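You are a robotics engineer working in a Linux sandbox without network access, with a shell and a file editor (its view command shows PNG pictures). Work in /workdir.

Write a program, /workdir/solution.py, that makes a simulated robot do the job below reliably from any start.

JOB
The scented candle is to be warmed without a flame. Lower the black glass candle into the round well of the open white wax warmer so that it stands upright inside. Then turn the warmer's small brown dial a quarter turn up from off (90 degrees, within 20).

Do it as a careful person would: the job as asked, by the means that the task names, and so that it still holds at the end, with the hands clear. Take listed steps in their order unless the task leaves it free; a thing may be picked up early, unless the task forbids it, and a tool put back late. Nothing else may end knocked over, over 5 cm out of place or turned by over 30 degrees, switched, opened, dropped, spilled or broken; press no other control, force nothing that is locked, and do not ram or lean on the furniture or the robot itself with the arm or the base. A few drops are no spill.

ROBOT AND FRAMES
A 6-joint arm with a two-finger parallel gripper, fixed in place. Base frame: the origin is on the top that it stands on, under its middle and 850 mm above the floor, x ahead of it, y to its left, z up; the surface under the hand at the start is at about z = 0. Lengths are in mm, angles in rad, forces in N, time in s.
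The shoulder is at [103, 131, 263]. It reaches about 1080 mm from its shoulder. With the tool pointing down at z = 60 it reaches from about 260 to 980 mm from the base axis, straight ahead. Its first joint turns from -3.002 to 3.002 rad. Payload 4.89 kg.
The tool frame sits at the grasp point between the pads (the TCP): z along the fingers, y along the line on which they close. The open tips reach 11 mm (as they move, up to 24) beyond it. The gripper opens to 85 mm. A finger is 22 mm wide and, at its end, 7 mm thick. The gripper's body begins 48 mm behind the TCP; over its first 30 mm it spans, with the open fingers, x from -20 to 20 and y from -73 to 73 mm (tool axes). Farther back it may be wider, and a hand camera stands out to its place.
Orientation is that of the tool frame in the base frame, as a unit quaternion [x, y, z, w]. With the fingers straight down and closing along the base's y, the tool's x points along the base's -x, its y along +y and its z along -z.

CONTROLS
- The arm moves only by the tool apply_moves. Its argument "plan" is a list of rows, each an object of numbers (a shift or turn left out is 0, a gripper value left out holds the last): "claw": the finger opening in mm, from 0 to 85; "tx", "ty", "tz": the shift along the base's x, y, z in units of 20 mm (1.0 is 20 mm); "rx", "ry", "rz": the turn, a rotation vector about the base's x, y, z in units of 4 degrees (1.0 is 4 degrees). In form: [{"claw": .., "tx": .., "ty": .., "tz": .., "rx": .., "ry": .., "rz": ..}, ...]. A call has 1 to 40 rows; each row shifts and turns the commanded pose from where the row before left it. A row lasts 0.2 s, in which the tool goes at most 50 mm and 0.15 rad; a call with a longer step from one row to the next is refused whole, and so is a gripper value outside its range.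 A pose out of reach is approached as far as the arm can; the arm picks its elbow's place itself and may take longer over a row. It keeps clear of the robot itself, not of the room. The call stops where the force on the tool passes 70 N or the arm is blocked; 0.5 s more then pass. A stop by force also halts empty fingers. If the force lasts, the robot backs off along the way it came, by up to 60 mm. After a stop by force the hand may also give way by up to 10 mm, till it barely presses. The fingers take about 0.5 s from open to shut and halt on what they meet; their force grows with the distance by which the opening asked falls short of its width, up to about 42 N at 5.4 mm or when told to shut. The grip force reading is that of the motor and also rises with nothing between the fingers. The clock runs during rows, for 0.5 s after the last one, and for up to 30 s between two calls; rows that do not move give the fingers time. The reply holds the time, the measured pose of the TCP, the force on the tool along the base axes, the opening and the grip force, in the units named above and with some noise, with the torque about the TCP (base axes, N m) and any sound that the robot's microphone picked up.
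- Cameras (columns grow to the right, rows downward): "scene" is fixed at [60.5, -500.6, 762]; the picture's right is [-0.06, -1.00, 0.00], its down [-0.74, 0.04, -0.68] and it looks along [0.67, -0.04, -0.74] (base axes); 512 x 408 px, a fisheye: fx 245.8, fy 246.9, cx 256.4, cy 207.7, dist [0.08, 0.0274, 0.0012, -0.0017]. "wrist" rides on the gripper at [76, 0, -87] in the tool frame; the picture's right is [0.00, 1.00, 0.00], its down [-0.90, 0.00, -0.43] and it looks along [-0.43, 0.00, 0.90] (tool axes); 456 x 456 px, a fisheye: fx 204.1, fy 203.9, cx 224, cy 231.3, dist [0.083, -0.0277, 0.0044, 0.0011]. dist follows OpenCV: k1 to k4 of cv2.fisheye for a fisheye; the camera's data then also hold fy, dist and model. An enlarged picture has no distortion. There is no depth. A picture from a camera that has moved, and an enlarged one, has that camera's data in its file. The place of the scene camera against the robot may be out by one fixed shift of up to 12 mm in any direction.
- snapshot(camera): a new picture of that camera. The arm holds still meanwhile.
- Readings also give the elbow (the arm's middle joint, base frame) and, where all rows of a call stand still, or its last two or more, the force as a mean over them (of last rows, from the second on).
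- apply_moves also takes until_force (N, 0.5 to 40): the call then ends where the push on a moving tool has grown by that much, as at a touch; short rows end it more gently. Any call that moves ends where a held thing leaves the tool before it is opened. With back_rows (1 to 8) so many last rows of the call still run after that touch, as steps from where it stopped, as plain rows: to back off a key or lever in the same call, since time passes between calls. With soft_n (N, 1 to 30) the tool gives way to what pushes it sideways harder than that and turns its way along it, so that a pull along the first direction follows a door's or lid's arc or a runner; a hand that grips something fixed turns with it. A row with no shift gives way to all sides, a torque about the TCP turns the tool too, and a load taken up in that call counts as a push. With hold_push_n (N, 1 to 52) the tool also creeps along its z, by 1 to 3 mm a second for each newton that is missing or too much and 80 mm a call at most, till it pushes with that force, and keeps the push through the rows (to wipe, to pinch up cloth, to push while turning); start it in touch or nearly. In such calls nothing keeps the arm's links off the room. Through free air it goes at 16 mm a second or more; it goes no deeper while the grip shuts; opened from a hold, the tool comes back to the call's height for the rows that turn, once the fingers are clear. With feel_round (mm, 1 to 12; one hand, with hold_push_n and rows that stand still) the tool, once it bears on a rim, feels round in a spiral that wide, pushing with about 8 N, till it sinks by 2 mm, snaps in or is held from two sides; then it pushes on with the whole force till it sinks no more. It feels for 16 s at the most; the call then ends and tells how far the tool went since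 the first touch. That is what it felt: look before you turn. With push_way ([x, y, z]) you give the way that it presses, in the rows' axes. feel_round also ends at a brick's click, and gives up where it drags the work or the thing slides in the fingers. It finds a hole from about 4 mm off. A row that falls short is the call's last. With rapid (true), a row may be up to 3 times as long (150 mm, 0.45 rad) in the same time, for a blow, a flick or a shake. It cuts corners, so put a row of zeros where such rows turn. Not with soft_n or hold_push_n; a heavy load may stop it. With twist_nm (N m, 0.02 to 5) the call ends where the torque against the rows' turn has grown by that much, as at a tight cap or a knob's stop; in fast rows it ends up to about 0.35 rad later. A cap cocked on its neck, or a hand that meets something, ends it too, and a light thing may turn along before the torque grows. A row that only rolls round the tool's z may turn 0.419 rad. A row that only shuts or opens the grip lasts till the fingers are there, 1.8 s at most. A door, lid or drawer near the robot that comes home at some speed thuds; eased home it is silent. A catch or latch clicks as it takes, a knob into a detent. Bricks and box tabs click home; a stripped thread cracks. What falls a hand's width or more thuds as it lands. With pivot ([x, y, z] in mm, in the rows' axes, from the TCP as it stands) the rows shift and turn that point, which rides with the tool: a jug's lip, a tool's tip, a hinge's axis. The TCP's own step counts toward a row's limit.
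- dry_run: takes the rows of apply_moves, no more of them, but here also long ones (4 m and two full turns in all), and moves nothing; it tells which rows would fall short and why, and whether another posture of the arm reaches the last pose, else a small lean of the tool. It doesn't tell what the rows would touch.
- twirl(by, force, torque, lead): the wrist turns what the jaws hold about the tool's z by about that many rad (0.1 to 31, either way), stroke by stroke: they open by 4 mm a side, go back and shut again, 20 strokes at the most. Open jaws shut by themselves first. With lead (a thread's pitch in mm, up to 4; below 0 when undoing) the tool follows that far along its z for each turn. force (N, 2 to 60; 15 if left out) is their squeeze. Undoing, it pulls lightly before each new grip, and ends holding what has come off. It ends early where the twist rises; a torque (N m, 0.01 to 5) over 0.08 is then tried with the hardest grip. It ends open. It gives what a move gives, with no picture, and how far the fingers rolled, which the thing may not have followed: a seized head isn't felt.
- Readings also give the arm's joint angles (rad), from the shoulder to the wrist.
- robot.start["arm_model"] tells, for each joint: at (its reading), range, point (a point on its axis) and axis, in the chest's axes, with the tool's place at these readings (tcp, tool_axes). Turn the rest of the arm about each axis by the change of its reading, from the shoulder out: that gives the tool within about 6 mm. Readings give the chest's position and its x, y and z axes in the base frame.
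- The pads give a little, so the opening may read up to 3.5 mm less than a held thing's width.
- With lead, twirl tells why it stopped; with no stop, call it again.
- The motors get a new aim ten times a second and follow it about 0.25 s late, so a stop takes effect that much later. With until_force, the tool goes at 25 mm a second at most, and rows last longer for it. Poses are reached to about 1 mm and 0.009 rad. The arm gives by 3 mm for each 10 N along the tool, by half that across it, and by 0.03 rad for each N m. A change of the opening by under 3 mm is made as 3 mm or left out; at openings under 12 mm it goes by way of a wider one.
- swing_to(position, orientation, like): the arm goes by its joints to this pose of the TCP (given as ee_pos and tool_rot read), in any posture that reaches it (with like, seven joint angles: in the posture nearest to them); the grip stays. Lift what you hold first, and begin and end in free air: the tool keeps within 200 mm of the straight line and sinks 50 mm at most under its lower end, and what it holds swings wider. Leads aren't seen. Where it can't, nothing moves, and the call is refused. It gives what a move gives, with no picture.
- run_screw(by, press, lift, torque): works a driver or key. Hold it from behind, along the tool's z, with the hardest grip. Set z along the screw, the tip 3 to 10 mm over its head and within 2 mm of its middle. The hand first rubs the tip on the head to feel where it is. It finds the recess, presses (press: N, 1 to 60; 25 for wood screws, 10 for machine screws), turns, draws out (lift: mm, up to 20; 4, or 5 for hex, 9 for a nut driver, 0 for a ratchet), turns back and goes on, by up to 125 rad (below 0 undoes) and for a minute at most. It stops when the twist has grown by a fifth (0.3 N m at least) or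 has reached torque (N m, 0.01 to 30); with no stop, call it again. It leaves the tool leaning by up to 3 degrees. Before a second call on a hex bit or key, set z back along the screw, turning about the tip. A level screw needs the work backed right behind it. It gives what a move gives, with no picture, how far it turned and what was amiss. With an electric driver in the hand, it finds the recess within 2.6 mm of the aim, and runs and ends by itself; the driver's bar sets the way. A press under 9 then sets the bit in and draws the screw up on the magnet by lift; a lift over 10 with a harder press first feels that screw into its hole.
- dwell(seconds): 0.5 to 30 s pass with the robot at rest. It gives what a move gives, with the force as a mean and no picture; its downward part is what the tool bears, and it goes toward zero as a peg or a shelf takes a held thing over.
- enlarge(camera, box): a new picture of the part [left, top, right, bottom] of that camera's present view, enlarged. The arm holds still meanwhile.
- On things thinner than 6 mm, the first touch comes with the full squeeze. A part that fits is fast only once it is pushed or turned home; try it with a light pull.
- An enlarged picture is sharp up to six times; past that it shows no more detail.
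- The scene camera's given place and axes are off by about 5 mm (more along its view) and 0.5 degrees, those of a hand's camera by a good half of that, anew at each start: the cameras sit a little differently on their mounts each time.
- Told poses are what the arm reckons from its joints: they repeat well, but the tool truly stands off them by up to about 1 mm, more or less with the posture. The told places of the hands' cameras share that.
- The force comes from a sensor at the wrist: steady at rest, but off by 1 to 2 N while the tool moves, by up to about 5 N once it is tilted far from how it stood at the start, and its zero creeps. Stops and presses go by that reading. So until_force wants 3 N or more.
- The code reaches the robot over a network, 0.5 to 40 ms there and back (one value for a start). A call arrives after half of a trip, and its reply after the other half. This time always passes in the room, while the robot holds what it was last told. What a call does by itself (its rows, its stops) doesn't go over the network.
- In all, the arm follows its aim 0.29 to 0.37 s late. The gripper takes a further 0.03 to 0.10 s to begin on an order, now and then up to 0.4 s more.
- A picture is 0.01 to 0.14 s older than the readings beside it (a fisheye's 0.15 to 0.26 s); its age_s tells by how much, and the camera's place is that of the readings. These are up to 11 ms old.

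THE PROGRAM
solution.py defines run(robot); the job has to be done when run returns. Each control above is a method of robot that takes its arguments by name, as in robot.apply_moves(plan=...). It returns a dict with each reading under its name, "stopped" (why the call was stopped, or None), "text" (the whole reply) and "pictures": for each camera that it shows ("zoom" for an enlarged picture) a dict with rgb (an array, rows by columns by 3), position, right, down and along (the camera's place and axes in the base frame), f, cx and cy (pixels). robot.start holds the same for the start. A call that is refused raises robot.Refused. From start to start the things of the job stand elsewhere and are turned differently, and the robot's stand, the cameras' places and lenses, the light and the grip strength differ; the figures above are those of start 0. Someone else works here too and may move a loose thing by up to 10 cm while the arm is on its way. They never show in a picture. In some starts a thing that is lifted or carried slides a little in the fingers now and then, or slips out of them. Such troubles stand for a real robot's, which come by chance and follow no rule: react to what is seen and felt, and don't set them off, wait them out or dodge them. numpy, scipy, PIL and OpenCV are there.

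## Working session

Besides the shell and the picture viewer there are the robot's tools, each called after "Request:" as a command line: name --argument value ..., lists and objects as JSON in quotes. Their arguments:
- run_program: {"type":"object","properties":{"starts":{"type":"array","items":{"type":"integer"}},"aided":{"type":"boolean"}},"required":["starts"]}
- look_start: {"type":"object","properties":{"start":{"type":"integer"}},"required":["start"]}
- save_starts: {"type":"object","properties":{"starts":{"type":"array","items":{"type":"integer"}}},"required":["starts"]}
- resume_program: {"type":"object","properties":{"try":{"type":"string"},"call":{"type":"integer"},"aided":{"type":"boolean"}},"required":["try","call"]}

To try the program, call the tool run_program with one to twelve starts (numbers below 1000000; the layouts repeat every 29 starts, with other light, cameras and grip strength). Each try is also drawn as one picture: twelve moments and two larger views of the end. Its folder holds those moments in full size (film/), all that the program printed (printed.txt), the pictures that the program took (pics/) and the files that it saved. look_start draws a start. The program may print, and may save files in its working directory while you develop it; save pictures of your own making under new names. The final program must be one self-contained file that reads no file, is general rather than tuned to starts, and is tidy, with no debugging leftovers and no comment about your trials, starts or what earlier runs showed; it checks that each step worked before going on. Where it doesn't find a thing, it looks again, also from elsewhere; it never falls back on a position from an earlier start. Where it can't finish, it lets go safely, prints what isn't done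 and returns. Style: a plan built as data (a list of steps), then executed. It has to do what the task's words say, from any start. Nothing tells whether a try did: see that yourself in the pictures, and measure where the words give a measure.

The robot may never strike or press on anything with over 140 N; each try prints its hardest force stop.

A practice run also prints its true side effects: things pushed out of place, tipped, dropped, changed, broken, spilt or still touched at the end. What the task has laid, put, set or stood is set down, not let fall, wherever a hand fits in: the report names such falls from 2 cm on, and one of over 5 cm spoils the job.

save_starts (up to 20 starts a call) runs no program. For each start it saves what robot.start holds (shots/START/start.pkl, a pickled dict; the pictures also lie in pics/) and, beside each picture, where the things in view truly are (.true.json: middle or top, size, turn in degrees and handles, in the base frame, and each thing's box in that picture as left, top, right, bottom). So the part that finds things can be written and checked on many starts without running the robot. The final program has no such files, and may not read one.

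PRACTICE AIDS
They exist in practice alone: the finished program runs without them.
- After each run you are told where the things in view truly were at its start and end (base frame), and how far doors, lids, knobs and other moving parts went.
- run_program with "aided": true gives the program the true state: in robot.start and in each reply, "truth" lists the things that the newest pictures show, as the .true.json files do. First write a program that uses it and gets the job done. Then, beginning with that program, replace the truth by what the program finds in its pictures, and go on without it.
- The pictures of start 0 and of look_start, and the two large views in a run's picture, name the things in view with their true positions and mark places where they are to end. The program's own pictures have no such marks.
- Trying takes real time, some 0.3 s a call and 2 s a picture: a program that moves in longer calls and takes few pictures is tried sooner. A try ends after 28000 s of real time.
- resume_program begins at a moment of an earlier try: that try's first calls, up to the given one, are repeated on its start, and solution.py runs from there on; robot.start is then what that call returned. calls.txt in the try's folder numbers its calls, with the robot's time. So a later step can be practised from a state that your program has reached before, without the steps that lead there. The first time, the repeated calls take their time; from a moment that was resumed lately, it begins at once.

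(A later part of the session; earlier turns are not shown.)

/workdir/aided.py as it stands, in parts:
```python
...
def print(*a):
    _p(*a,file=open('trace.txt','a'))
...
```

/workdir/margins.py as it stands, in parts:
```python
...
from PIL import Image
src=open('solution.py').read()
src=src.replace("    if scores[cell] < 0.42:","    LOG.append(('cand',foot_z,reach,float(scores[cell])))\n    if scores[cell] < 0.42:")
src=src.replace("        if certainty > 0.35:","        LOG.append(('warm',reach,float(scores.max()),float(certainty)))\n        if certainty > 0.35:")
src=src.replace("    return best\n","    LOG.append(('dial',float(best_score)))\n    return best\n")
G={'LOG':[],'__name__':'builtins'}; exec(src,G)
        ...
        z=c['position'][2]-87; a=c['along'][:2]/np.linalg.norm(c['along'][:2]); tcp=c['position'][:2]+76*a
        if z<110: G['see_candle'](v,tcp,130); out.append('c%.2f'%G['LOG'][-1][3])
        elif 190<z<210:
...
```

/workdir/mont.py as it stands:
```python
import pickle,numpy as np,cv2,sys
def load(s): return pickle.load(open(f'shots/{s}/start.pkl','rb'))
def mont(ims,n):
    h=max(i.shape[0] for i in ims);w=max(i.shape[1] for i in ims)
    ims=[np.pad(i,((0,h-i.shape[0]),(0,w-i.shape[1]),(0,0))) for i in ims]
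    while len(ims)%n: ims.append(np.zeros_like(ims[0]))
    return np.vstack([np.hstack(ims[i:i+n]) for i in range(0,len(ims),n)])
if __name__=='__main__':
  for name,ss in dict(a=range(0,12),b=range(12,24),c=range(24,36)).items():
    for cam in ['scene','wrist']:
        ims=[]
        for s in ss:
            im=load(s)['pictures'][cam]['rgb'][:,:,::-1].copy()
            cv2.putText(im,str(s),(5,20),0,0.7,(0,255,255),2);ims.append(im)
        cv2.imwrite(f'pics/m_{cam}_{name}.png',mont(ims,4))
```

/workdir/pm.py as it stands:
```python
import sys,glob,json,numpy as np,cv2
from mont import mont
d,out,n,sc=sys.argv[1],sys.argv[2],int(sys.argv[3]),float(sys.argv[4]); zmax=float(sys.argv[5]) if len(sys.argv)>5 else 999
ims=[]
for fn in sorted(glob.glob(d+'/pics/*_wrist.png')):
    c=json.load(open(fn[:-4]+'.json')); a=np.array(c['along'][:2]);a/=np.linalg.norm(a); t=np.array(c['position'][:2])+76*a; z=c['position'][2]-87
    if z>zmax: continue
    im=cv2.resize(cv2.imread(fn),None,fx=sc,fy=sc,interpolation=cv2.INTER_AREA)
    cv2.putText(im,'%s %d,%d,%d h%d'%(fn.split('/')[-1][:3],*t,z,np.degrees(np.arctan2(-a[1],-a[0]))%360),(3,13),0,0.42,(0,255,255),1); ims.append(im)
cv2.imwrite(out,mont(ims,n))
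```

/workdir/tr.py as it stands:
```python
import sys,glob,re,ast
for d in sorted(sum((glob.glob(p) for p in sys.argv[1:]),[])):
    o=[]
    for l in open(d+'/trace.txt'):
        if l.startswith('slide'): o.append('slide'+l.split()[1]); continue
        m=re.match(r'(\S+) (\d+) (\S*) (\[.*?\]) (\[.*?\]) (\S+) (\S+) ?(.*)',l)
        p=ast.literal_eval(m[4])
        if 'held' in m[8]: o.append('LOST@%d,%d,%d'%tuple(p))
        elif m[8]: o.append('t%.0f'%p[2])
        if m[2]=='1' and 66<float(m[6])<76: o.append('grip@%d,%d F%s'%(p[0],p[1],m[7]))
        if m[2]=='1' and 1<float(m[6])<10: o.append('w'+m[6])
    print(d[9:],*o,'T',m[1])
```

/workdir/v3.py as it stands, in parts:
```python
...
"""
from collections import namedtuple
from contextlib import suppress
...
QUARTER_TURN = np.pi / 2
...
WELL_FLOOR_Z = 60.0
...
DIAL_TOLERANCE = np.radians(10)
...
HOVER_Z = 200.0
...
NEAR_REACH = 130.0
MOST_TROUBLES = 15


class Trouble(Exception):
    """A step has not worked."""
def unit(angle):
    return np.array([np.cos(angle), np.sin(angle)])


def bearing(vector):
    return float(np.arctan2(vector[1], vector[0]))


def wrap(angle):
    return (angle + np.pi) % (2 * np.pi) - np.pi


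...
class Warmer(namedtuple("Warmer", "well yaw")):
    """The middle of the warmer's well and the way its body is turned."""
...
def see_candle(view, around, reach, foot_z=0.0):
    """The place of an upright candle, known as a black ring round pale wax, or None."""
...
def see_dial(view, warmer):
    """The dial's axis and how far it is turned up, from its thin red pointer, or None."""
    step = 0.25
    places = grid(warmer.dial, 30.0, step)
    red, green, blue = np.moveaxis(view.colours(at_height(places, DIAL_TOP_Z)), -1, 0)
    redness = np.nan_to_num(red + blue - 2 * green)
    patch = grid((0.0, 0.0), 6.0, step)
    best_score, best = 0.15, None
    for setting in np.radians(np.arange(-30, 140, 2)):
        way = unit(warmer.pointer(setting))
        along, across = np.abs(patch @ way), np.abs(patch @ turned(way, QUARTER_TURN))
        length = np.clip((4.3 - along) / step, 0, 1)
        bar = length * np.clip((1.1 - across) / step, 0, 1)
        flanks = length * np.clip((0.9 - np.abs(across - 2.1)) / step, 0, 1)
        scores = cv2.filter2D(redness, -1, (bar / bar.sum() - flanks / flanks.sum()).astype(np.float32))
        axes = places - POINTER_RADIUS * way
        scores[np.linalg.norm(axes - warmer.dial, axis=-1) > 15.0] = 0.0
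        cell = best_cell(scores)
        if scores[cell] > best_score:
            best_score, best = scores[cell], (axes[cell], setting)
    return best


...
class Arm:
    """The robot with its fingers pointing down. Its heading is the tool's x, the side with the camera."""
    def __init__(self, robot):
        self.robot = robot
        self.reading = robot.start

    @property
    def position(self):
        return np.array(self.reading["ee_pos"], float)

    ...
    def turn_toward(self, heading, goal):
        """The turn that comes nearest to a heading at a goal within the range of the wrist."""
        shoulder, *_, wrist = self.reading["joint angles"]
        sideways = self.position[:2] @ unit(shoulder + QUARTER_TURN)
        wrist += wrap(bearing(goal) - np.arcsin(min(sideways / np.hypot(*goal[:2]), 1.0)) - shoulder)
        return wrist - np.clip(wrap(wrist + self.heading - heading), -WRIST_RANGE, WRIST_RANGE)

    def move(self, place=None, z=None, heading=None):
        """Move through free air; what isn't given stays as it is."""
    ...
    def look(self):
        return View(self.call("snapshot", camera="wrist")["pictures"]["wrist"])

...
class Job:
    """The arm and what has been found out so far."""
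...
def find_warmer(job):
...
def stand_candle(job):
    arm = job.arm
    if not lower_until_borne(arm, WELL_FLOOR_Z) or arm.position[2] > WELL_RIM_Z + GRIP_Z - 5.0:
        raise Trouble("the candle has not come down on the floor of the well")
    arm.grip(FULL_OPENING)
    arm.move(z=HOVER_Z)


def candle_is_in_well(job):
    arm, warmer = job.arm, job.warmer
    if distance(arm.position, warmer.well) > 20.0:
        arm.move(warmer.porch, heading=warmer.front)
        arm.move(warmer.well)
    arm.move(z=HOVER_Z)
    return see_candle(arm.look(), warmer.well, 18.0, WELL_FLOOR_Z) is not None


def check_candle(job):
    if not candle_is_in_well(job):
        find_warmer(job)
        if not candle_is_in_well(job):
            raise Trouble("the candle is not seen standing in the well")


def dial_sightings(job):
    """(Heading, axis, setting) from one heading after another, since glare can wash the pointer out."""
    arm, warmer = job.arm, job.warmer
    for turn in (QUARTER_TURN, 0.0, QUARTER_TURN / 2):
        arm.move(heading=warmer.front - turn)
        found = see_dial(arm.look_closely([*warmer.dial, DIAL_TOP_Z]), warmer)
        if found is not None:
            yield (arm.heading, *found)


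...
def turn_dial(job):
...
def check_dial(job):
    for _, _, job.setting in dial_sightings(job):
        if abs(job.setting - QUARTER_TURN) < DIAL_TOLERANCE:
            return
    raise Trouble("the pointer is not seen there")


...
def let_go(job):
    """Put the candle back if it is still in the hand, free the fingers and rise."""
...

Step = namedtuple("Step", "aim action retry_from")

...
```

Request:
run_program --starts '[2,115,116,117,118,119,120,121]'

```text
start 2: the program ran to its end; ended at 120 s after 65 calls; force stops 0; side effects: none; picture: runs/011_start2/film.png
truly, at the start (base frame, mm): scented candle middle [299.0, -310.0, 39.0], turned -64.0 degrees; nail lamp thirty second button middle [544.0, 11.0, 98.0], slid to -0.0 (shut 0.0, open 4.0); day cream jar middle [651.0, 61.0, 624.0], turned -45.0 degrees; nail lamp sixty second button middle [583.0, -29.0, 98.0], slid to -0.0 (shut 0.0, open 4.0); wax warmer lid middle [698.0, -98.0, 172.0], turned to 88.0 degrees (shut 0.0, open 88.0); clay mask tube middle [591.0, 101.0, 660.0], turned 141.0 degrees; cotton buds box middle [536.0, 171.0, 643.0], turned -47.0 degrees; nail lamp middle [583.0, 11.0, 48.0], turned -45.0 degrees; uv steriliser plug middle [607.0, 268.0, 150.0], turned -45.0 degrees; night cream jar middle [476.0, 233.0, 624.0], turned -47.0 degrees; nail lamp plug middle [776.0, 98.0, 150.0], turned -45.0 degrees; toothpaste tube middle [690.0, 5.0, 675.0], turned -50.0 degrees; uv steriliser start button middle [410.0, 85.0, 43.0], slid to -0.0 (shut 0.0, open 4.0); uv steriliser lid middle [402.0, 205.0, 64.0], turned to -0.0 degrees (shut 0.0, open 105.0); cotton pad pack middle [748.0, -32.0, 675.0], turned -45.0 degrees; nail tip stand middle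 [438.0, -56.0, 17.0], turned -45.0 degrees
truly, at the end (base frame, mm): scented candle middle [744.0, -155.0, 99.0], turned 45.0 degrees; wax warmer dial middle [829.0, -220.0, 61.0], turned to 89.4 degrees (shut 0.0, open 180.0); wax warmer lid middle [698.0, -98.0, 172.0], turned to 88.0 degrees (shut 0.0, open 88.0); wax warmer plug middle [946.0, -72.0, 150.0], turned -45.0 degrees; make-up brush middle [795.0, -393.0, 82.0], turned -45.0 degrees; wax warmer middle [762.0, -180.0, 49.0], turned 38.0 degrees; brush soap bottle pump middle [670.0, -383.0, 171.0], slid to -0.0 (shut 0.0, open 13.0); brush washer middle [897.0, -290.0, 63.0], turned -45.0 degrees; make-up brush middle [755.0, -404.0, 82.0], turned -45.0 degrees; wax warmer cord middle [828.0, -68.0, 52.0]; brush washer start button middle [881.0, -338.0, 37.0], slid to -0.0 (shut 0.0, open 4.0); brush washer plug middle [1074.0, -199.0, 150.0], turned -45.0 degrees; make-up brush middle [784.0, -433.0, 82.0], turned -45.0 degrees; brush soap bottle middle [675.0, -378.0, 73.0], turned -45.0 degrees; brush pot middle [778.0, -410.0, 43.0], turned -45.0 degrees; brush washer cord middle [1028.0, -211.0, 29.0]
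truly, parts that move: nail lamp thirty second button slides from 0 (shut) to 4 (open) mm: -0 at the start, -0 to -0 on the way, -0 at the end; nail lamp sixty second button slides from 0 (shut) to 4 (open) mm: -0 at the start, -0 to -0 on the way, -0 at the end; wax warmer lid turns from 0 (shut) to 88 (open) degrees: 88 at the start, 88 to 88 on the way, 88 at the end; uv steriliser start button slides from 0 (shut) to 4 (open) mm: -0 at the start, -0 to -0 on the way, -0 at the end; uv steriliser lid turns from 0 (shut) to 105 (open) degrees: -0 at the start, -0 to -0 on the way, -0 at the end; brush soap bottle pump slides from 0 (shut) to 13 (open) mm: -0 at the start, -0 to -0 on the way, -0 at the end; wax warmer dial turns from 0 (shut) to 180 (open) degrees: 0 at the start, 0 to 89.4 on the way, 89.4 at the end; brush washer start button slides from 0 (shut) to 4 (open) mm: -0 at the start, -0 to -0 on the way, -0 at the end
Could not grip the candle: the candle is no longer where it was seen.
Done: the candle stands in the well and the dial is seen at 90 degrees.

start 115: the program ran to its end; ended at 100 s after 56 calls; force stops 0; side effects: none; picture: runs/011_start115/film.png
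truly, at the start (base frame, mm): scented candle middle [405.0, -341.0, 39.0], turned 10.0 degrees; wax pot top [711.0, -116.0, 60.0], turned -31.0 degrees; wax warmer dial middle [682.0, -219.0, 61.0], turned to 0.0 degrees (shut 0.0, open 180.0); day cream jar middle [615.0, 97.0, 624.0], turned -45.0 degrees; night cream jar middle [663.0, 146.0, 624.0], turned -47.0 degrees; cotton buds box middle [500.0, 207.0, 643.0], turned -47.0 degrees; toothpaste tube middle [655.0, 41.0, 675.0], turned -50.0 degrees; serum bottle middle [686.0, 74.0, 655.0], turned -41.0 degrees; night cream jar middle [440.0, 268.0, 624.0], turned -47.0 degrees; nail lamp thirty second button middle [508.0, 46.0, 98.0], slid to -0.0 (shut 0.0, open 4.0); nail lamp sixty second button middle [548.0, 7.0, 98.0], slid to -0.0 (shut 0.0, open 4.0); cotton pad pack middle [712.0, 3.0, 675.0], turned -45.0 degrees; serum bottle middle [741.0, -50.0, 655.0], turned -40.0 degrees; nail lamp plug middle [741.0, 133.0, 150.0], turned -45.0 degrees; wax warmer lid middle [748.0, -53.0, 172.0], turned to 88.0 degrees (shut 0.0, open 88.0); nail lamp middle [548.0, 46.0, 48.0], turned -45.0 degrees
truly, at the end (base frame, mm): scented candle middle [711.0, -117.0, 99.0], turned 31.0 degrees; wax pot top [711.0, -116.0, 60.0], turned -31.0 degrees; wax warmer dial middle [682.0, -219.0, 61.0], turned to 90.3 degrees (shut 0.0, open 180.0); brush soap bottle pump middle [635.0, -348.0, 171.0], slid to -0.0 (shut 0.0, open 13.0); wax warmer lid middle [748.0, -54.0, 172.0], turned to 88.0 degrees (shut 0.0, open 88.0); make-up brush middle [720.0, -369.0, 82.0], turned -45.0 degrees; make-up brush middle [759.0, -358.0, 82.0], turned -45.0 degrees; brush soap bottle middle [640.0, -343.0, 73.0], turned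 -45.0 degrees; wax warmer middle [695.0, -142.0, 49.0], turned -31.0 degrees; make-up brush middle [749.0, -398.0, 82.0], turned -45.0 degrees; soaking cup middle [587.0, -304.0, 35.0], turned -45.0 degrees; brush pot middle [743.0, -374.0, 43.0], turned -45.0 degrees; brush washer start button middle [845.0, -303.0, 37.0], slid to -0.0 (shut 0.0, open 4.0); brush washer middle [862.0, -255.0, 63.0], turned -45.0 degrees; mouth guard middle [523.0, -205.0, 10.0], turned -45.0 degrees; rinsing cup middle [619.0, -392.0, 30.0], turned -45.0 degrees
truly, parts that move: wax warmer dial turns from 0 (shut) to 180 (open) degrees: 0 at the start, 0 to 90.3 on the way, 90.3 at the end; nail lamp thirty second button slides from 0 (shut) to 4 (open) mm: -0 at the start, -0 to -0 on the way, -0 at the end; nail lamp sixty second button slides from 0 (shut) to 4 (open) mm: -0 at the start, -0 to -0 on the way, -0 at the end; wax warmer lid turns from 0 (shut) to 88 (open) degrees: 88 at the start, 88 to 88 on the way, 88 at the end; uv steriliser start button slides from 0 (shut) to 4 (open) mm: -0 at the start, -0 to -0 on the way, -0 at the end; uv steriliser lid turns from 0 (shut) to 105 (open) degrees: -0 at the start, -0 to -0 on the way, -0 at the end; brush soap bottle pump slides from 0 (shut) to 13 (open) mm: -0 at the start, -0 to -0 on the way, -0 at the end; brush washer start button slides from 0 (shut) to 4 (open) mm: -0 at the start, -0 to -0 on the way, -0 at the end
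Done: the candle stands in the well and the dial is seen at 90 degrees.

start 116: the program ran to its end; ended at 139 s after 76 calls; force stops 0; side effects: none; picture: runs/011_start116/film.png
truly, at the start (base frame, mm): scented candle middle [191.0, -281.0, 39.0], turned 94.0 degrees; wax pot top [771.0, -134.0, 60.0], turned -45.0 degrees; wax warmer dial middle [718.0, -227.0, 61.0], turned to 0.0 degrees (shut 0.0, open 180.0); brush soap bottle pump middle [670.0, -383.0, 171.0], slid to -0.0 (shut 0.0, open 13.0); brush soap bottle middle [675.0, -378.0, 73.0], turned -45.0 degrees; cleaning tablet middle [540.0, -302.0, 7.0], turned -45.0 degrees; cleaning tablet middle [518.0, -281.0, 7.0], turned -45.0 degrees; soaking cup middle [622.0, -339.0, 35.0], turned -45.0 degrees; cleaning tablet middle [497.0, -260.0, 7.0], turned -45.0 degrees; nail polish bottle middle [484.0, -202.0, 38.0], turned -25.0 degrees; rinsing cup middle [654.0, -428.0, 30.0], turned -45.0 degrees; mouth guard dish middle [541.0, -258.0, 6.0], turned -45.0 degrees; make-up brush middle [755.0, -405.0, 82.0], turned -45.0 degrees; mouth guard middle [559.0, -240.0, 10.0], turned -45.0 degrees; nail polish bottle middle [460.0, -177.0, 38.0], turned -35.0 degrees; nail polish bottle middle [435.0, -152.0, 38.0], turned -45.0 degrees
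truly, at the end (base frame, mm): scented candle middle [769.0, -134.0, 99.0], turned 110.0 degrees; wax pot top [771.0, -135.0, 60.0], turned -45.0 degrees; wax warmer dial middle [718.0, -227.0, 61.0], turned to 89.8 degrees (shut 0.0, open 180.0); brush soap bottle pump middle [670.0, -383.0, 171.0], slid to -0.0 (shut 0.0, open 13.0); wax warmer lid middle [822.0, -83.0, 172.0], turned to 88.0 degrees (shut 0.0, open 88.0); make-up brush middle [755.0, -405.0, 82.0], turned -45.0 degrees; wax warmer middle [750.0, -156.0, 49.0], turned -45.0 degrees; make-up brush middle [795.0, -393.0, 82.0], turned -45.0 degrees; brush soap bottle middle [675.0, -378.0, 73.0], turned -45.0 degrees; make-up brush middle [784.0, -433.0, 82.0], turned -45.0 degrees; soaking cup middle [622.0, -339.0, 35.0], turned -45.0 degrees; nail lamp sixty second button middle [583.0, -29.0, 98.0], slid to -0.0 (shut 0.0, open 4.0); wax warmer plug middle [946.0, -72.0, 150.0], turned -45.0 degrees; brush pot middle [778.0, -410.0, 43.0], turned -45.0 degrees; mouth guard middle [559.0, -240.0, 10.0], turned -45.0 degrees; brush washer start button middle [880.0, -339.0, 37.0], slid to -0.0 (shut 0.0, open 4.0)
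truly, parts that move: wax warmer dial turns from 0 (shut) to 180 (open) degrees: 0 at the start, 0 to 89.8 on the way, 89.8 at the end; brush soap bottle pump slides from 0 (shut) to 13 (open) mm: -0 at the start, -0 to -0 on the way, -0 at the end; wax warmer lid turns from 0 (shut) to 88 (open) degrees: 88 at the start, 88 to 88 on the way, 88 at the end; nail lamp sixty second button slides from 0 (shut) to 4 (open) mm: -0 at the start, -0 to -0 on the way, -0 at the end; nail lamp thirty second button slides from 0 (shut) to 4 (open) mm: -0 at the start, -0 to -0 on the way, -0 at the end; brush washer start button slides from 0 (shut) to 4 (open) mm: -0 at the start, -0 to -0 on the way, -0 at the end
Could not lift the candle: the candle has slipped out of the fingers.
Done: the candle stands in the well and the dial is seen at 90 degrees.

start 117: the program ran to its end; ended at 104 s after 58 calls; force stops 0; side effects: none; picture: runs/011_start117/film.png
truly, at the start (base frame, mm): scented candle middle [357.0, -249.0, 39.0], turned 72.0 degrees; wax pot top [783.0, -162.0, 60.0], turned -40.0 degrees; wax warmer dial middle [738.0, -258.0, 61.0], turned to 0.0 degrees (shut 0.0, open 180.0)
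truly, at the end (base frame, mm): scented candle middle [782.0, -163.0, 99.0], turned 95.0 degrees; wax warmer dial middle [738.0, -259.0, 61.0], turned to 90.1 degrees (shut 0.0, open 180.0); brush soap bottle pump middle [670.0, -383.0, 171.0], slid to -0.0 (shut 0.0, open 13.0); wax warmer lid middle [830.0, -106.0, 172.0], turned to 88.0 degrees (shut 0.0, open 88.0); make-up brush middle [795.0, -393.0, 82.0], turned -45.0 degrees; make-up brush middle [755.0, -404.0, 82.0], turned -45.0 degrees; brush soap bottle middle [675.0, -378.0, 73.0], turned -45.0 degrees; wax warmer middle [764.0, -185.0, 49.0], turned -40.0 degrees; make-up brush middle [784.0, -433.0, 82.0], turned -45.0 degrees; soaking cup middle [622.0, -339.0, 35.0], turned -45.0 degrees; brush pot middle [778.0, -410.0, 43.0], turned -45.0 degrees; brush washer start button middle [881.0, -338.0, 37.0], slid to -0.0 (shut 0.0, open 4.0); brush washer middle [897.0, -290.0, 63.0], turned -45.0 degrees; wax warmer plug middle [946.0, -72.0, 150.0], turned -45.0 degrees; rinsing cup middle [654.0, -428.0, 30.0], turned -45.0 degrees; mouth guard middle [559.0, -240.0, 10.0], turned -45.0 degrees
truly, parts that move: wax warmer dial turns from 0 (shut) to 180 (open) degrees: 0 at the start, 0 to 90.1 on the way, 90.1 at the end; brush soap bottle pump slides from 0 (shut) to 13 (open) mm: -0 at the start, -0 to -0 on the way, -0 at the end; wax warmer lid turns from 0 (shut) to 88 (open) degrees: 88 at the start, 88 to 88 on the way, 88 at the end; nail lamp sixty second button slides from 0 (shut) to 4 (open) mm: -0 at the start, -0 to -0 on the way, -0 at the end; nail lamp thirty second button slides from 0 (shut) to 4 (open) mm: -0 at the start, -0 to -0 on the way, -0 at the end; brush washer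 start button slides from 0 (shut) to 4 (open) mm: -0 at the start, -0 to -0 on the way, -0 at the end
Done: the candle stands in the well and the dial is seen at 90 degrees.

start 118: the program ran to its end; ended at 120 s after 65 calls; force stops 0; side effects: none; picture: runs/011_start118/film.png
truly, at the start (base frame, mm): scented candle middle [299.0, -310.0, 39.0], turned -64.0 degrees; wax pot top [744.0, -156.0, 60.0], turned 38.0 degrees; wax warmer dial middle [829.0, -220.0, 61.0], turned to 0.0 degrees (shut 0.0, open 180.0); wax warmer lid middle [698.0, -98.0, 172.0], turned to 88.0 degrees (shut 0.0, open 88.0); toothpaste tube middle [690.0, 5.0, 675.0], turned -50.0 degrees; serum bottle middle [776.0, -85.0, 655.0], turned -40.0 degrees; cotton pad pack middle [748.0, -32.0, 675.0], turned -45.0 degrees; nail lamp sixty second button middle [583.0, -29.0, 98.0], slid to -0.0 (shut 0.0, open 4.0); brush soap bottle pump middle [670.0, -383.0, 171.0], slid to -0.0 (shut 0.0, open 13.0); nail lamp thirty second button middle [544.0, 11.0, 98.0], slid to -0.0 (shut 0.0, open 4.0); mouthwash bottle middle [833.0, -132.0, 700.0], turned 140.0 degrees; nail polish bottle middle [484.0, -201.0, 38.0], turned -25.0 degrees; nail polish bottle middle [460.0, -177.0, 38.0], turned -35.0 degrees; nail lamp middle [583.0, 11.0, 48.0], turned -45.0 degrees; nail tip stand middle [509.0, -127.0, 17.0], turned -45.0 degrees; nail polish bottle middle [435.0, -152.0, 38.0], turned -45.0 degrees
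truly, at the end (base frame, mm): scented candle middle [742.0, -157.0, 99.0], turned 37.0 degrees; wax pot top [744.0, -156.0, 60.0], turned 38.0 degrees; wax warmer dial middle [829.0, -220.0, 61.0], turned to 89.9 degrees (shut 0.0, open 180.0); wax warmer lid middle [698.0, -99.0, 172.0], turned to 88.0 degrees (shut 0.0, open 88.0); wax warmer plug middle [946.0, -72.0, 150.0], turned -45.0 degrees; make-up brush middle [795.0, -393.0, 82.0], turned -45.0 degrees; wax warmer middle [762.0, -180.0, 49.0], turned 38.0 degrees; brush soap bottle pump middle [670.0, -383.0, 171.0], slid to -0.0 (shut 0.0, open 13.0); brush washer middle [897.0, -290.0, 63.0], turned -45.0 degrees; make-up brush middle [755.0, -404.0, 82.0], turned -45.0 degrees; brush washer start button middle [881.0, -338.0, 37.0], slid to -0.0 (shut 0.0, open 4.0); wax warmer cord middle [828.0, -68.0, 52.0]; brush washer plug middle [1074.0, -199.0, 150.0], turned -45.0 degrees; make-up brush middle [784.0, -433.0, 82.0], turned -45.0 degrees; brush soap bottle middle [675.0, -378.0, 73.0], turned -45.0 degrees; brush pot middle [778.0, -410.0, 43.0], turned -45.0 degrees
truly, parts that move: wax warmer dial turns from 0 (shut) to 180 (open) degrees: 0 at the start, 0 to 89.9 on the way, 89.9 at the end; wax warmer lid turns from 0 (shut) to 88 (open) degrees: 88 at the start, 88 to 88 on the way, 88 at the end; nail lamp sixty second button slides from 0 (shut) to 4 (open) mm: -0 at the start, -0 to -0 on the way, -0 at the end; brush soap bottle pump slides from 0 (shut) to 13 (open) mm: -0 at the start, -0 to -0 on the way, -0 at the end; nail lamp thirty second button slides from 0 (shut) to 4 (open) mm: -0 at the start, -0 to -0 on the way, -0 at the end; top bench drawer slides from 0 (shut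) to 400 (open) mm: 0 at the start, 0 to 0 on the way, 0 at the end; brush washer start button slides from 0 (shut) to 4 (open) mm: -0 at the start, -0 to -0 on the way, -0 at the end
Could not grip the candle: the candle is no longer where it was seen.
Done: the candle stands in the well and the dial is seen at 90 degrees.

start 119: the program ran to its end; ended at 100 s after 58 calls; force stops 0; side effects: none; picture: runs/011_start119/film.png
truly, at the start (base frame, mm): scented candle middle [396.0, -520.0, 39.0], turned 107.0 degrees; wax pot top [827.0, -210.0, 60.0], turned -39.0 degrees; wax warmer dial middle [784.0, -308.0, 61.0], turned to 0.0 degrees (shut 0.0, open 180.0); nail lamp sixty second button middle [619.0, -64.0, 98.0], slid to -0.0 (shut 0.0, open 4.0); nail lamp thirty second button middle [579.0, -24.0, 98.0], slid to -0.0 (shut 0.0, open 4.0); brush soap bottle pump middle [706.0, -418.0, 171.0], slid to -0.0 (shut 0.0, open 13.0); wax warmer lid middle [874.0, -154.0, 172.0], turned to 88.0 degrees (shut 0.0, open 88.0); nail lamp middle [619.0, -24.0, 48.0], turned -45.0 degrees; nail polish bottle middle [520.0, -237.0, 38.0], turned -25.0 degrees; nail tip stand middle [545.0, -162.0, 17.0], turned -45.0 degrees; nail polish bottle middle [495.0, -212.0, 38.0], turned -35.0 degrees; nail polish bottle middle [470.0, -187.0, 38.0], turned -45.0 degrees; mouth guard middle [594.0, -276.0, 10.0], turned -45.0 degrees; nail polish bottle middle [449.0, -166.0, 38.0], turned -25.0 degrees; mouth guard dish middle [576.0, -293.0, 6.0], turned -45.0 degrees; cleaning tablet middle [533.0, -295.0, 7.0], turned -45.0 degrees
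truly, at the end (base frame, mm): scented candle middle [822.0, -208.0, 99.0], turned 132.0 degrees; wax warmer dial middle [784.0, -308.0, 61.0], turned to 89.7 degrees (shut 0.0, open 180.0); brush soap bottle pump middle [706.0, -418.0, 171.0], slid to -0.0 (shut 0.0, open 13.0); wax warmer lid middle [874.0, -154.0, 172.0], turned to 88.0 degrees (shut 0.0, open 88.0); make-up brush middle [830.0, -428.0, 82.0], turned -45.0 degrees; make-up brush middle [790.0, -440.0, 82.0], turned -45.0 degrees; make-up brush middle [820.0, -468.0, 82.0], turned -45.0 degrees; brush soap bottle middle [711.0, -413.0, 73.0], turned -45.0 degrees; wax warmer middle [809.0, -233.0, 49.0], turned -39.0 degrees; brush pot middle [813.0, -445.0, 43.0], turned -45.0 degrees; brush washer start button middle [916.0, -374.0, 37.0], slid to -0.0 (shut 0.0, open 4.0); soaking cup middle [658.0, -375.0, 35.0], turned -45.0 degrees; brush washer middle [933.0, -326.0, 63.0], turned -45.0 degrees; wax warmer plug middle [982.0, -107.0, 150.0], turned -45.0 degrees; rinsing cup middle [690.0, -463.0, 30.0], turned -45.0 degrees; brush head middle [939.0, -560.0, 198.0], turned -45.0 degrees
truly, parts that move: wax warmer dial turns from 0 (shut) to 180 (open) degrees: 0 at the start, 0 to 89.8 on the way, 89.7 at the end; nail lamp sixty second button slides from 0 (shut) to 4 (open) mm: -0 at the start, -0 to -0 on the way, -0 at the end; nail lamp thirty second button slides from 0 (shut) to 4 (open) mm: -0 at the start, -0 to -0 on the way, -0 at the end; brush soap bottle pump slides from 0 (shut) to 13 (open) mm: -0 at the start, -0 to -0 on the way, -0 at the end; wax warmer lid turns from 0 (shut) to 88 (open) degrees: 88 at the start, 88 to 88 on the way, 88 at the end; brush washer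 start button slides from 0 (shut) to 4 (open) mm: -0 at the start, -0 to -0 on the way, -0 at the end
Done: the candle stands in the well and the dial is seen at 90 degrees.

start 120: the program ran to its end; ended at 93 s after 54 calls; force stops 0; side effects: none; picture: runs/011_start120/film.png
truly, at the start (base frame, mm): scented candle middle [519.0, -403.0, 39.0], turned 104.0 degrees; wax pot top [806.0, -169.0, 60.0], turned -45.0 degrees; wax warmer dial middle [753.0, -262.0, 61.0], turned to 0.0 degrees (shut 0.0, open 180.0); brush soap bottle pump middle [706.0, -418.0, 171.0], slid to -0.0 (shut 0.0, open 13.0); nail lamp sixty second button middle [619.0, -64.0, 98.0], slid to -0.0 (shut 0.0, open 4.0); nail polish bottle middle [520.0, -237.0, 38.0], turned -25.0 degrees; nail polish bottle middle [495.0, -212.0, 38.0], turned -35.0 degrees; nail lamp thirty second button middle [579.0, -24.0, 98.0], slid to -0.0 (shut 0.0, open 4.0); nail polish bottle middle [470.0, -187.0, 38.0], turned -45.0 degrees; nail polish bottle middle [449.0, -166.0, 38.0], turned -25.0 degrees; nail tip stand middle [545.0, -162.0, 17.0], turned -45.0 degrees; cleaning tablet middle [533.0, -295.0, 7.0], turned -45.0 degrees; mouth guard middle [594.0, -276.0, 10.0], turned -45.0 degrees; nail polish bottle middle [424.0, -141.0, 38.0], turned -35.0 degrees; cleaning tablet middle [554.0, -316.0, 7.0], turned -45.0 degrees; mouth guard dish middle [576.0, -293.0, 6.0], turned -45.0 degrees
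truly, at the end (base frame, mm): scented candle middle [805.0, -169.0, 99.0], turned 90.0 degrees; wax pot top [806.0, -169.0, 60.0], turned -45.0 degrees; wax warmer dial middle [753.0, -262.0, 61.0], turned to 89.8 degrees (shut 0.0, open 180.0); brush soap bottle pump middle [706.0, -418.0, 171.0], slid to -0.0 (shut 0.0, open 13.0); wax warmer lid middle [858.0, -118.0, 172.0], turned to 88.0 degrees (shut 0.0, open 88.0); make-up brush middle [790.0, -440.0, 82.0], turned -45.0 degrees; wax warmer middle [785.0, -190.0, 49.0], turned -45.0 degrees; make-up brush middle [830.0, -428.0, 82.0], turned -45.0 degrees; brush soap bottle middle [711.0, -413.0, 73.0], turned -45.0 degrees; make-up brush middle [820.0, -468.0, 82.0], turned -45.0 degrees; soaking cup middle [658.0, -375.0, 35.0], turned -45.0 degrees; nail lamp sixty second button middle [619.0, -64.0, 98.0], slid to -0.0 (shut 0.0, open 4.0); wax warmer plug middle [982.0, -107.0, 150.0], turned -45.0 degrees; brush pot middle [813.0, -445.0, 43.0], turned -45.0 degrees; mouth guard middle [594.0, -276.0, 10.0], turned -45.0 degrees; brush washer start button middle [916.0, -374.0, 37.0], slid to -0.0 (shut 0.0, open 4.0)
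truly, parts that move: wax warmer dial turns from 0 (shut) to 180 (open) degrees: 0 at the start, 0 to 89.8 on the way, 89.8 at the end; brush soap bottle pump slides from 0 (shut) to 13 (open) mm: -0 at the start, -0 to -0 on the way, -0 at the end; nail lamp sixty second button slides from 0 (shut) to 4 (open) mm: -0 at the start, -0 to -0 on the way, -0 at the end; nail lamp thirty second button slides from 0 (shut) to 4 (open) mm: -0 at the start, -0 to -0 on the way, -0 at the end; wax warmer lid turns from 0 (shut) to 88 (open) degrees: 88 at the start, 88 to 88 on the way, 88 at the end; brush washer start button slides from 0 (shut) to 4 (open) mm: -0 at the start, -0 to -0 on the way, -0 at the end
Done: the candle stands in the well and the dial is seen at 90 degrees.

start 121: the program ran to its end; ended at 104 s after 58 calls; force stops 0; side effects: none; picture: runs/011_start121/film.png
truly, at the start (base frame, mm): scented candle middle [356.0, -266.0, 39.0], turned -124.0 degrees; wax pot top [771.0, -134.0, 60.0], turned -45.0 degrees; wax warmer dial middle [718.0, -227.0, 61.0], turned to 0.0 degrees (shut 0.0, open 180.0); uv steriliser start button middle [410.0, 85.0, 43.0], slid to -0.0 (shut 0.0, open 4.0); nail lamp middle [583.0, 11.0, 48.0], turned -45.0 degrees; nail polish bottle middle [364.0, -81.0, 38.0], turned -45.0 degrees; nail tip stand middle [438.0, -56.0, 17.0], turned -45.0 degrees; nail polish bottle middle [389.0, -106.0, 38.0], turned -35.0 degrees; nail polish bottle middle [414.0, -131.0, 38.0], turned -25.0 degrees; nail polish bottle middle [435.0, -152.0, 38.0], turned -45.0 degrees; uv steriliser plug middle [607.0, 268.0, 150.0], turned -45.0 degrees; uv steriliser lid middle [402.0, 205.0, 64.0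], turned to -0.0 degrees (shut 0.0, open 105.0); nail tip stand middle [509.0, -127.0, 17.0], turned -45.0 degrees; nail polish bottle middle [460.0, -177.0, 38.0], turned -35.0 degrees; pocket comb middle [315.0, 61.0, 7.0], turned -45.0 degrees; nail polish bottle middle [484.0, -201.0, 38.0], turned -25.0 degrees
truly, at the end (base frame, mm): scented candle middle [770.0, -136.0, 99.0], turned -105.0 degrees; wax pot top [770.0, -135.0, 60.0], turned -44.0 degrees; wax warmer dial middle [719.0, -229.0, 61.0], turned to 90.7 degrees (shut 0.0, open 180.0); brush soap bottle pump middle [670.0, -383.0, 171.0], slid to -0.0 (shut 0.0, open 13.0); wax warmer lid middle [821.0, -83.0, 172.0], turned to 88.0 degrees (shut 0.0, open 88.0); make-up brush middle [755.0, -404.0, 82.0], turned -45.0 degrees; make-up brush middle [795.0, -393.0, 82.0], turned -45.0 degrees; wax warmer middle [750.0, -156.0, 49.0], turned -44.0 degrees; brush soap bottle middle [675.0, -378.0, 73.0], turned -45.0 degrees; make-up brush middle [784.0, -433.0, 82.0], turned -45.0 degrees; soaking cup middle [622.0, -339.0, 35.0], turned -45.0 degrees; nail lamp sixty second button middle [583.0, -29.0, 98.0], slid to -0.0 (shut 0.0, open 4.0); wax warmer plug middle [946.0, -72.0, 150.0], turned -45.0 degrees; brush pot middle [778.0, -410.0, 43.0], turned -45.0 degrees; mouth guard middle [559.0, -240.0, 10.0], turned -45.0 degrees; brush washer start button middle [881.0, -338.0, 37.0], slid to -0.0 (shut 0.0, open 4.0)
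truly, parts that move: wax warmer dial turns from 0 (shut) to 180 (open) degrees: 0 at the start, 0 to 90.7 on the way, 90.7 at the end; uv steriliser start button slides from 0 (shut) to 4 (open) mm: -0 at the start, -0 to -0 on the way, -0 at the end; uv steriliser lid turns from 0 (shut) to 105 (open) degrees: -0 at the start, -0 to -0 on the way, -0 at the end; nail lamp thirty second button slides from 0 (shut) to 4 (open) mm: -0 at the start, -0 to -0 on the way, -0 at the end; nail lamp sixty second button slides from 0 (shut) to 4 (open) mm: -0 at the start, -0 to -0 on the way, -0 at the end; brush soap bottle pump slides from 0 (shut) to 13 (open) mm: -0 at the start, -0 to -0 on the way, -0 at the end; wax warmer lid turns from 0 (shut) to 88 (open) degrees: 88 at the start, 88 to 88 on the way, 88 at the end; brush washer start button slides from 0 (shut) to 4 (open) mm: -0 at the start, -0 to -0 on the way, -0 at the end
Done: the candle stands in the well and the dial is seen at 90 degrees.
```

```bash
cd /workdir; python tr.py 'runs/01[01]_*'; python - <<'EOF'
import re
s=open('margins.py').read()
s=s.replace("open('solution.py')","open('v3.py')")
s=s.replace('''src=src.replace("        if certainty > 0.35:","        LOG.append(('warm',reach,float(scores.max()),float(certainty)))\\n        if certainty > 0.35:")''','''src=src.replace("        if scores[cell] > 0.45 and","        LOG.append(('warm',reach,float(scores[cell]),float(certainty)))\\n        if scores[cell] > 0.45 and")''')
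s=s.replace("if z<110:","if 80<z<110:")
open('margins.py','w').write(s)
EOF
python margins.py 'runs/011_*'
```

```text
start2 grip@298,-312 F34.9 slide0 t57 t57 grip@299,-312 F34.4 slide0 t58 t58 grip@298,-313 F34.9 slide0 t56 t57 grip@299,-315 F34.7 slide0 t117 t118 t94 w6.1 T 340.6
start7 grip@217,-256 F37.9 slide0 t136 t136 t94 w5.9 T 101.6
start8 grip@382,-233 F31.7 slide2 t119 t119 t94 w6.0 T 92.1
start115 grip@406,-337 F22.9 slide0 t119 t119 t94 w6.0 T 99.5
start116 grip@190,-280 F32.4 LOST@189,-280,259 grip@257,-311 F33.0 slide0 t118 t118 t94 w5.9 T 138.5
start117 grip@353,-251 F32.7 slide0 t117 t117 t93 w5.9 T 103.5
start118 grip@350,-395 F20.5 slide0 t117 t117 t94 w6.0 T 119.9
start119 grip@395,-515 F24.2 slide0 t119 t118 t94 w5.9 T 100.3
start120 grip@518,-400 F41.4 slide0 t125 t125 t94 w6.1 T 93.2
start121 grip@356,-266 F30.1 slide0 t117 t117 t94 w6.1 T 103.8
start2 grip@246,-306 F34.6 slide0 t117 t117 t94 w6.1 T 119.7
start115 W.61/.81 W1.00/.92 W1.00/.92 W.95/.96 C.98 c.95 c.94 W1.00/.93 w.82/.88 i.04 w1.00/.93 i.74 D1.08 D1.05 D1.02
start116 W.97/.95 W.98/.99 W.99/.95 W.99/.91 C.83 c.82 c.76 C.82 c1.00 c1.00 W.99/.98 w.75/.87 i.04 w.98/.80 i.78 D1.02 D.99 D.96
start117 W1.00/.93 W1.00/.91 W1.00/.94 W.99/.97 C.91 c.90 c.89 W1.00/.94 w.68/.90 i.03 w1.00/.90 i.78 D1.07 D1.05 D1.00
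start118 W1.00/.97 W.99/.95 W.99/.96 C.96 c.85 C.90 c1.00 c1.00 W.94/.95 w.67/.92 i.04 w.85/.95 i.64 D.92 D.99 D.91
start119 W.68/.87 W1.00/.93 W1.00/.94 W.69/.91 C.87 c.92 c.91 W1.00/.96 w.83/.85 i.08 w1.00/.71 i.68 D.99 D.96 D.92
start120 W.87/.98 W.99/.94 W.99/.96 W.96/.97 C.79 c.89 c.87 W1.00/.97 w.84/.91 i.09 w1.00/.93 i.77 D1.02 D1.00 D.97
start121 W1.00/.97 W1.00/.92 W1.00/.96 W1.00/.91 C.89 c.96 c.96 W1.00/.94 w.83/.89 i.05 w1.00/.91 i.73 D1.03 D1.00 D.95
start2 W1.00/.95 W1.00/.89 W1.00/.90 C.98 c1.00 C.96 c1.00 c1.00 W.99/.91 w.68/.88 i.01 w.85/.89 i.65 D1.12 D1.09 D1.09
```

```bash
cd /workdir; grep -n -B3 -A8 held runs/011_start116/trace.txt | cut -c1-140; cat runs/011_start116/printed.txt; python pm.py runs/011_start116 pics/s116.png 7 0.42 999; ls runs/011_start116/film
```

```text
12-34.5 5  [189.7, -280.1, 99.6] [-0.1, -0.2, 1.8] 85.1 0.0 
13-38.2 15 5.0 [189.9, -280.7, 56.7] [0.1, -0.7, 1.8] 85.1 0.1 
14-40.0 1  [190.0, -280.7, 57.1] [-0.2, 0.2, 1.7] 70.7 32.4 
15:43.3 16  [189.6, -280.3, 259.5] [0.2, -0.5, -0.4] 0.0 26.9 stopped in row 14: the held thing left the tool; t
16-44.4 1  [189.6, -280.3, 259.7] [0.3, -0.8, -0.6] 10.8 0.1 
17-46.1 5  [189.7, -280.4, 265.1] [0.0, -0.4, -0.6] 10.8 0.2 
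18-47.5 1  [189.7, -280.4, 265.1] [-0.3, -0.3, -0.6] 85.1 0.1 
19-49.2 5  [189.6, -280.5, 265.0] [-0.6, 0.2, 0.3] 85.1 0.1 
20-51.5 7  [258.1, -311.7, 264.6] [-0.8, 0.1, 0.4] 85.1 0.1 
21-54.1 9  [257.7, -311.3, 264.6] [-0.6, -0.3, 0.6] 85.1 0.0 
22-56.0 6  [257.5, -310.8, 200.3] [0.1, -0.3, 1.2] 85.1 0.1 
23-62.8 30 5.0 [257.6, -311.4, 98.7] [0.4, -0.4, 1.2] 85.1 0.0 
Could not lift the candle: the candle has slipped out of the fingers.
Done: the candle stands in the well and the dial is seen at 90 degrees.
00_0s.png
01_14s.png
02_31s.png
03_38s.png
04_49s.png
05_63s.png
06_76s.png
07_89s.png
08_102s.png
09_110s.png
10_124s.png
11_139s.png
```

View /workdir/pics/s116.png

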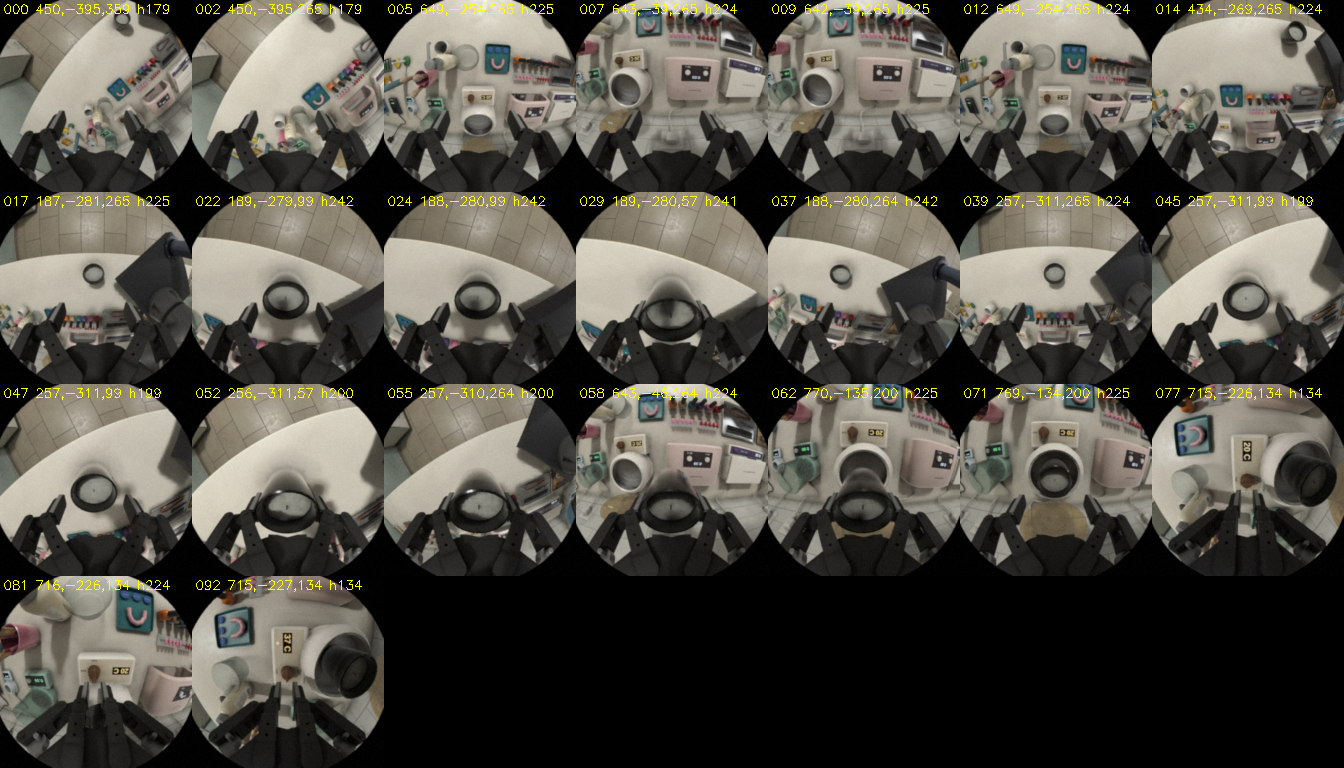

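```bash
cd /workdir; python - <<'EOF'
s=open('v3.py').read()
def rep(a,b):
    global s
    assert s.count(a)==1,(s.count(a),a)
    s=s.replace(a,b)
rep("from collections import namedtuple","from collections import Counter, namedtuple")
rep("MOST_TROUBLES = 15\n","")
rep("best_score, best = 0.15, None","best_score, best = 0.4, None")
rep('''        self.reading = robot.start
''','''        self.reading = robot.start
        self.shoulder_axis = np.add(robot.start["chest position"], robot.start["arm_model"]["point"][0])[:2]
''')
rep('''        sideways = self.position[:2] @ unit(shoulder + QUARTER_TURN)
        wrist += wrap(bearing(goal) - np.arcsin(min(sideways / np.hypot(*goal[:2]), 1.0)) - shoulder)
''','''        sideways = (self.position[:2] - self.shoulder_axis) @ unit(shoulder + QUARTER_TURN)
        reach = goal[:2] - self.shoulder_axis
        wrist += wrap(bearing(reach) - np.arcsin(min(sideways / np.linalg.norm(reach), 1.0)) - shoulder)
''')
a=s.index("def candle_is_in_well(job):"); b=s.index("def dial_sightings(job):")
s=s[:a]+'''def check_candle(job):
    """Look into the well; unless the hand is still over it, the warmer is found anew first."""
    arm = job.arm
    if np.linalg.norm(arm.position - (*job.warmer.well, HOVER_Z)) > 20.0:
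        find_warmer(job)
        arm.move(job.warmer.well)
        arm.move(z=HOVER_Z)
    if see_candle(arm.look(), job.warmer.well, 18.0, WELL_FLOOR_Z) is None:
        raise Trouble("no upright candle is seen there")


'''+s[b:]
rep('''    for _, _, job.setting in dial_sightings(job):
        if abs(job.setting - QUARTER_TURN) < DIAL_TOLERANCE:
            return
''','''    for _, _, setting in dial_sightings(job):
        if abs(setting - QUARTER_TURN) < DIAL_TOLERANCE:
            job.setting = setting
            return
''')
a=s.index('Step = namedtuple(')
s=s[:a]+'''Step = namedtuple("Step", "aim action tries retry_from")

PLAN = [
    Step("find the warmer", find_warmer, 2, find_warmer),
    Step("find the candle", find_candle, 3, check_candle),
    Step("grip the candle", grip_candle, 7, find_candle),
    Step("lift the candle", lift_candle, 10, find_candle),
    Step("carry the candle over the well", carry_candle, 4, check_candle),
    Step("stand the candle in the well", stand_candle, 4, check_candle),
    Step("see the candle in the well", check_candle, 8, find_candle),
    Step("find the dial", find_dial, 3, check_candle),
    Step("turn the dial a quarter turn up", turn_dial, 4, check_candle),
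    Step("see the dial at a quarter turn", check_dial, 4, check_candle),
    Step("take the hand clear", withdraw, 2, withdraw),
]


def run(robot):
    job = Job(Arm(robot))
    actions = [step.action for step in PLAN]
    failures = Counter()
    index = 0
    while index < len(PLAN):
        step = PLAN[index]
        try:
            step.action(job)
            index += 1
        except Trouble as trouble:
            print(f"Could not {step.aim}: {trouble}.")
            let_go(job)
            failures[step] += 1
            if failures[step] == step.tries:
                print("Not done: " + "; ".join(left.aim for left in PLAN[index:]) + ".")
                return
            index = actions.index(step.retry_from)
    print(f"Done: the candle stands in the well and the dial is seen at {np.degrees(job.setting):.0f} degrees.")
'''
open('v4.py','w').write(s)
EOF
cat > inject.txt <<'EOF'


# fault injection (development only)
_n = Counter()
def _once(k):
    _n[k] += 1
    return _n[k] == 1
def _swap(old, new):
    for i, s in enumerate(PLAN):
        PLAN[i] = s._replace(action=new if s.action is old else s.action, retry_from=new if s.retry_from is old else s.retry_from)
_o_slide = see_slide
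def see_slide(*a):
    return 20 if _once('slide') else _o_slide(*a)
def _stand(job):
    if _once('stand'):
        job.arm.move(job.warmer.well + 24 * unit(job.warmer.front))
    stand_candle(job)
_swap(stand_candle, _stand)
def _turn(job):
    _n['turn'] += 1
    if _n['turn'] == 1:
        job.dial = job.dial + 9 * unit(job.warmer.yaw)
    if _n['turn'] == 2:
        w = job.warmer
        job.warmer = Warmer(w.well, w.yaw + 0.7); job.setting += 0.7
        try: turn_dial(job)
        finally: job.warmer = w
    else:
        turn_dial(job)
_swap(turn_dial, _turn)
EOF
cat v4.py inject.txt tracewrap.txt > solution.py
```

```text
(no output)
```

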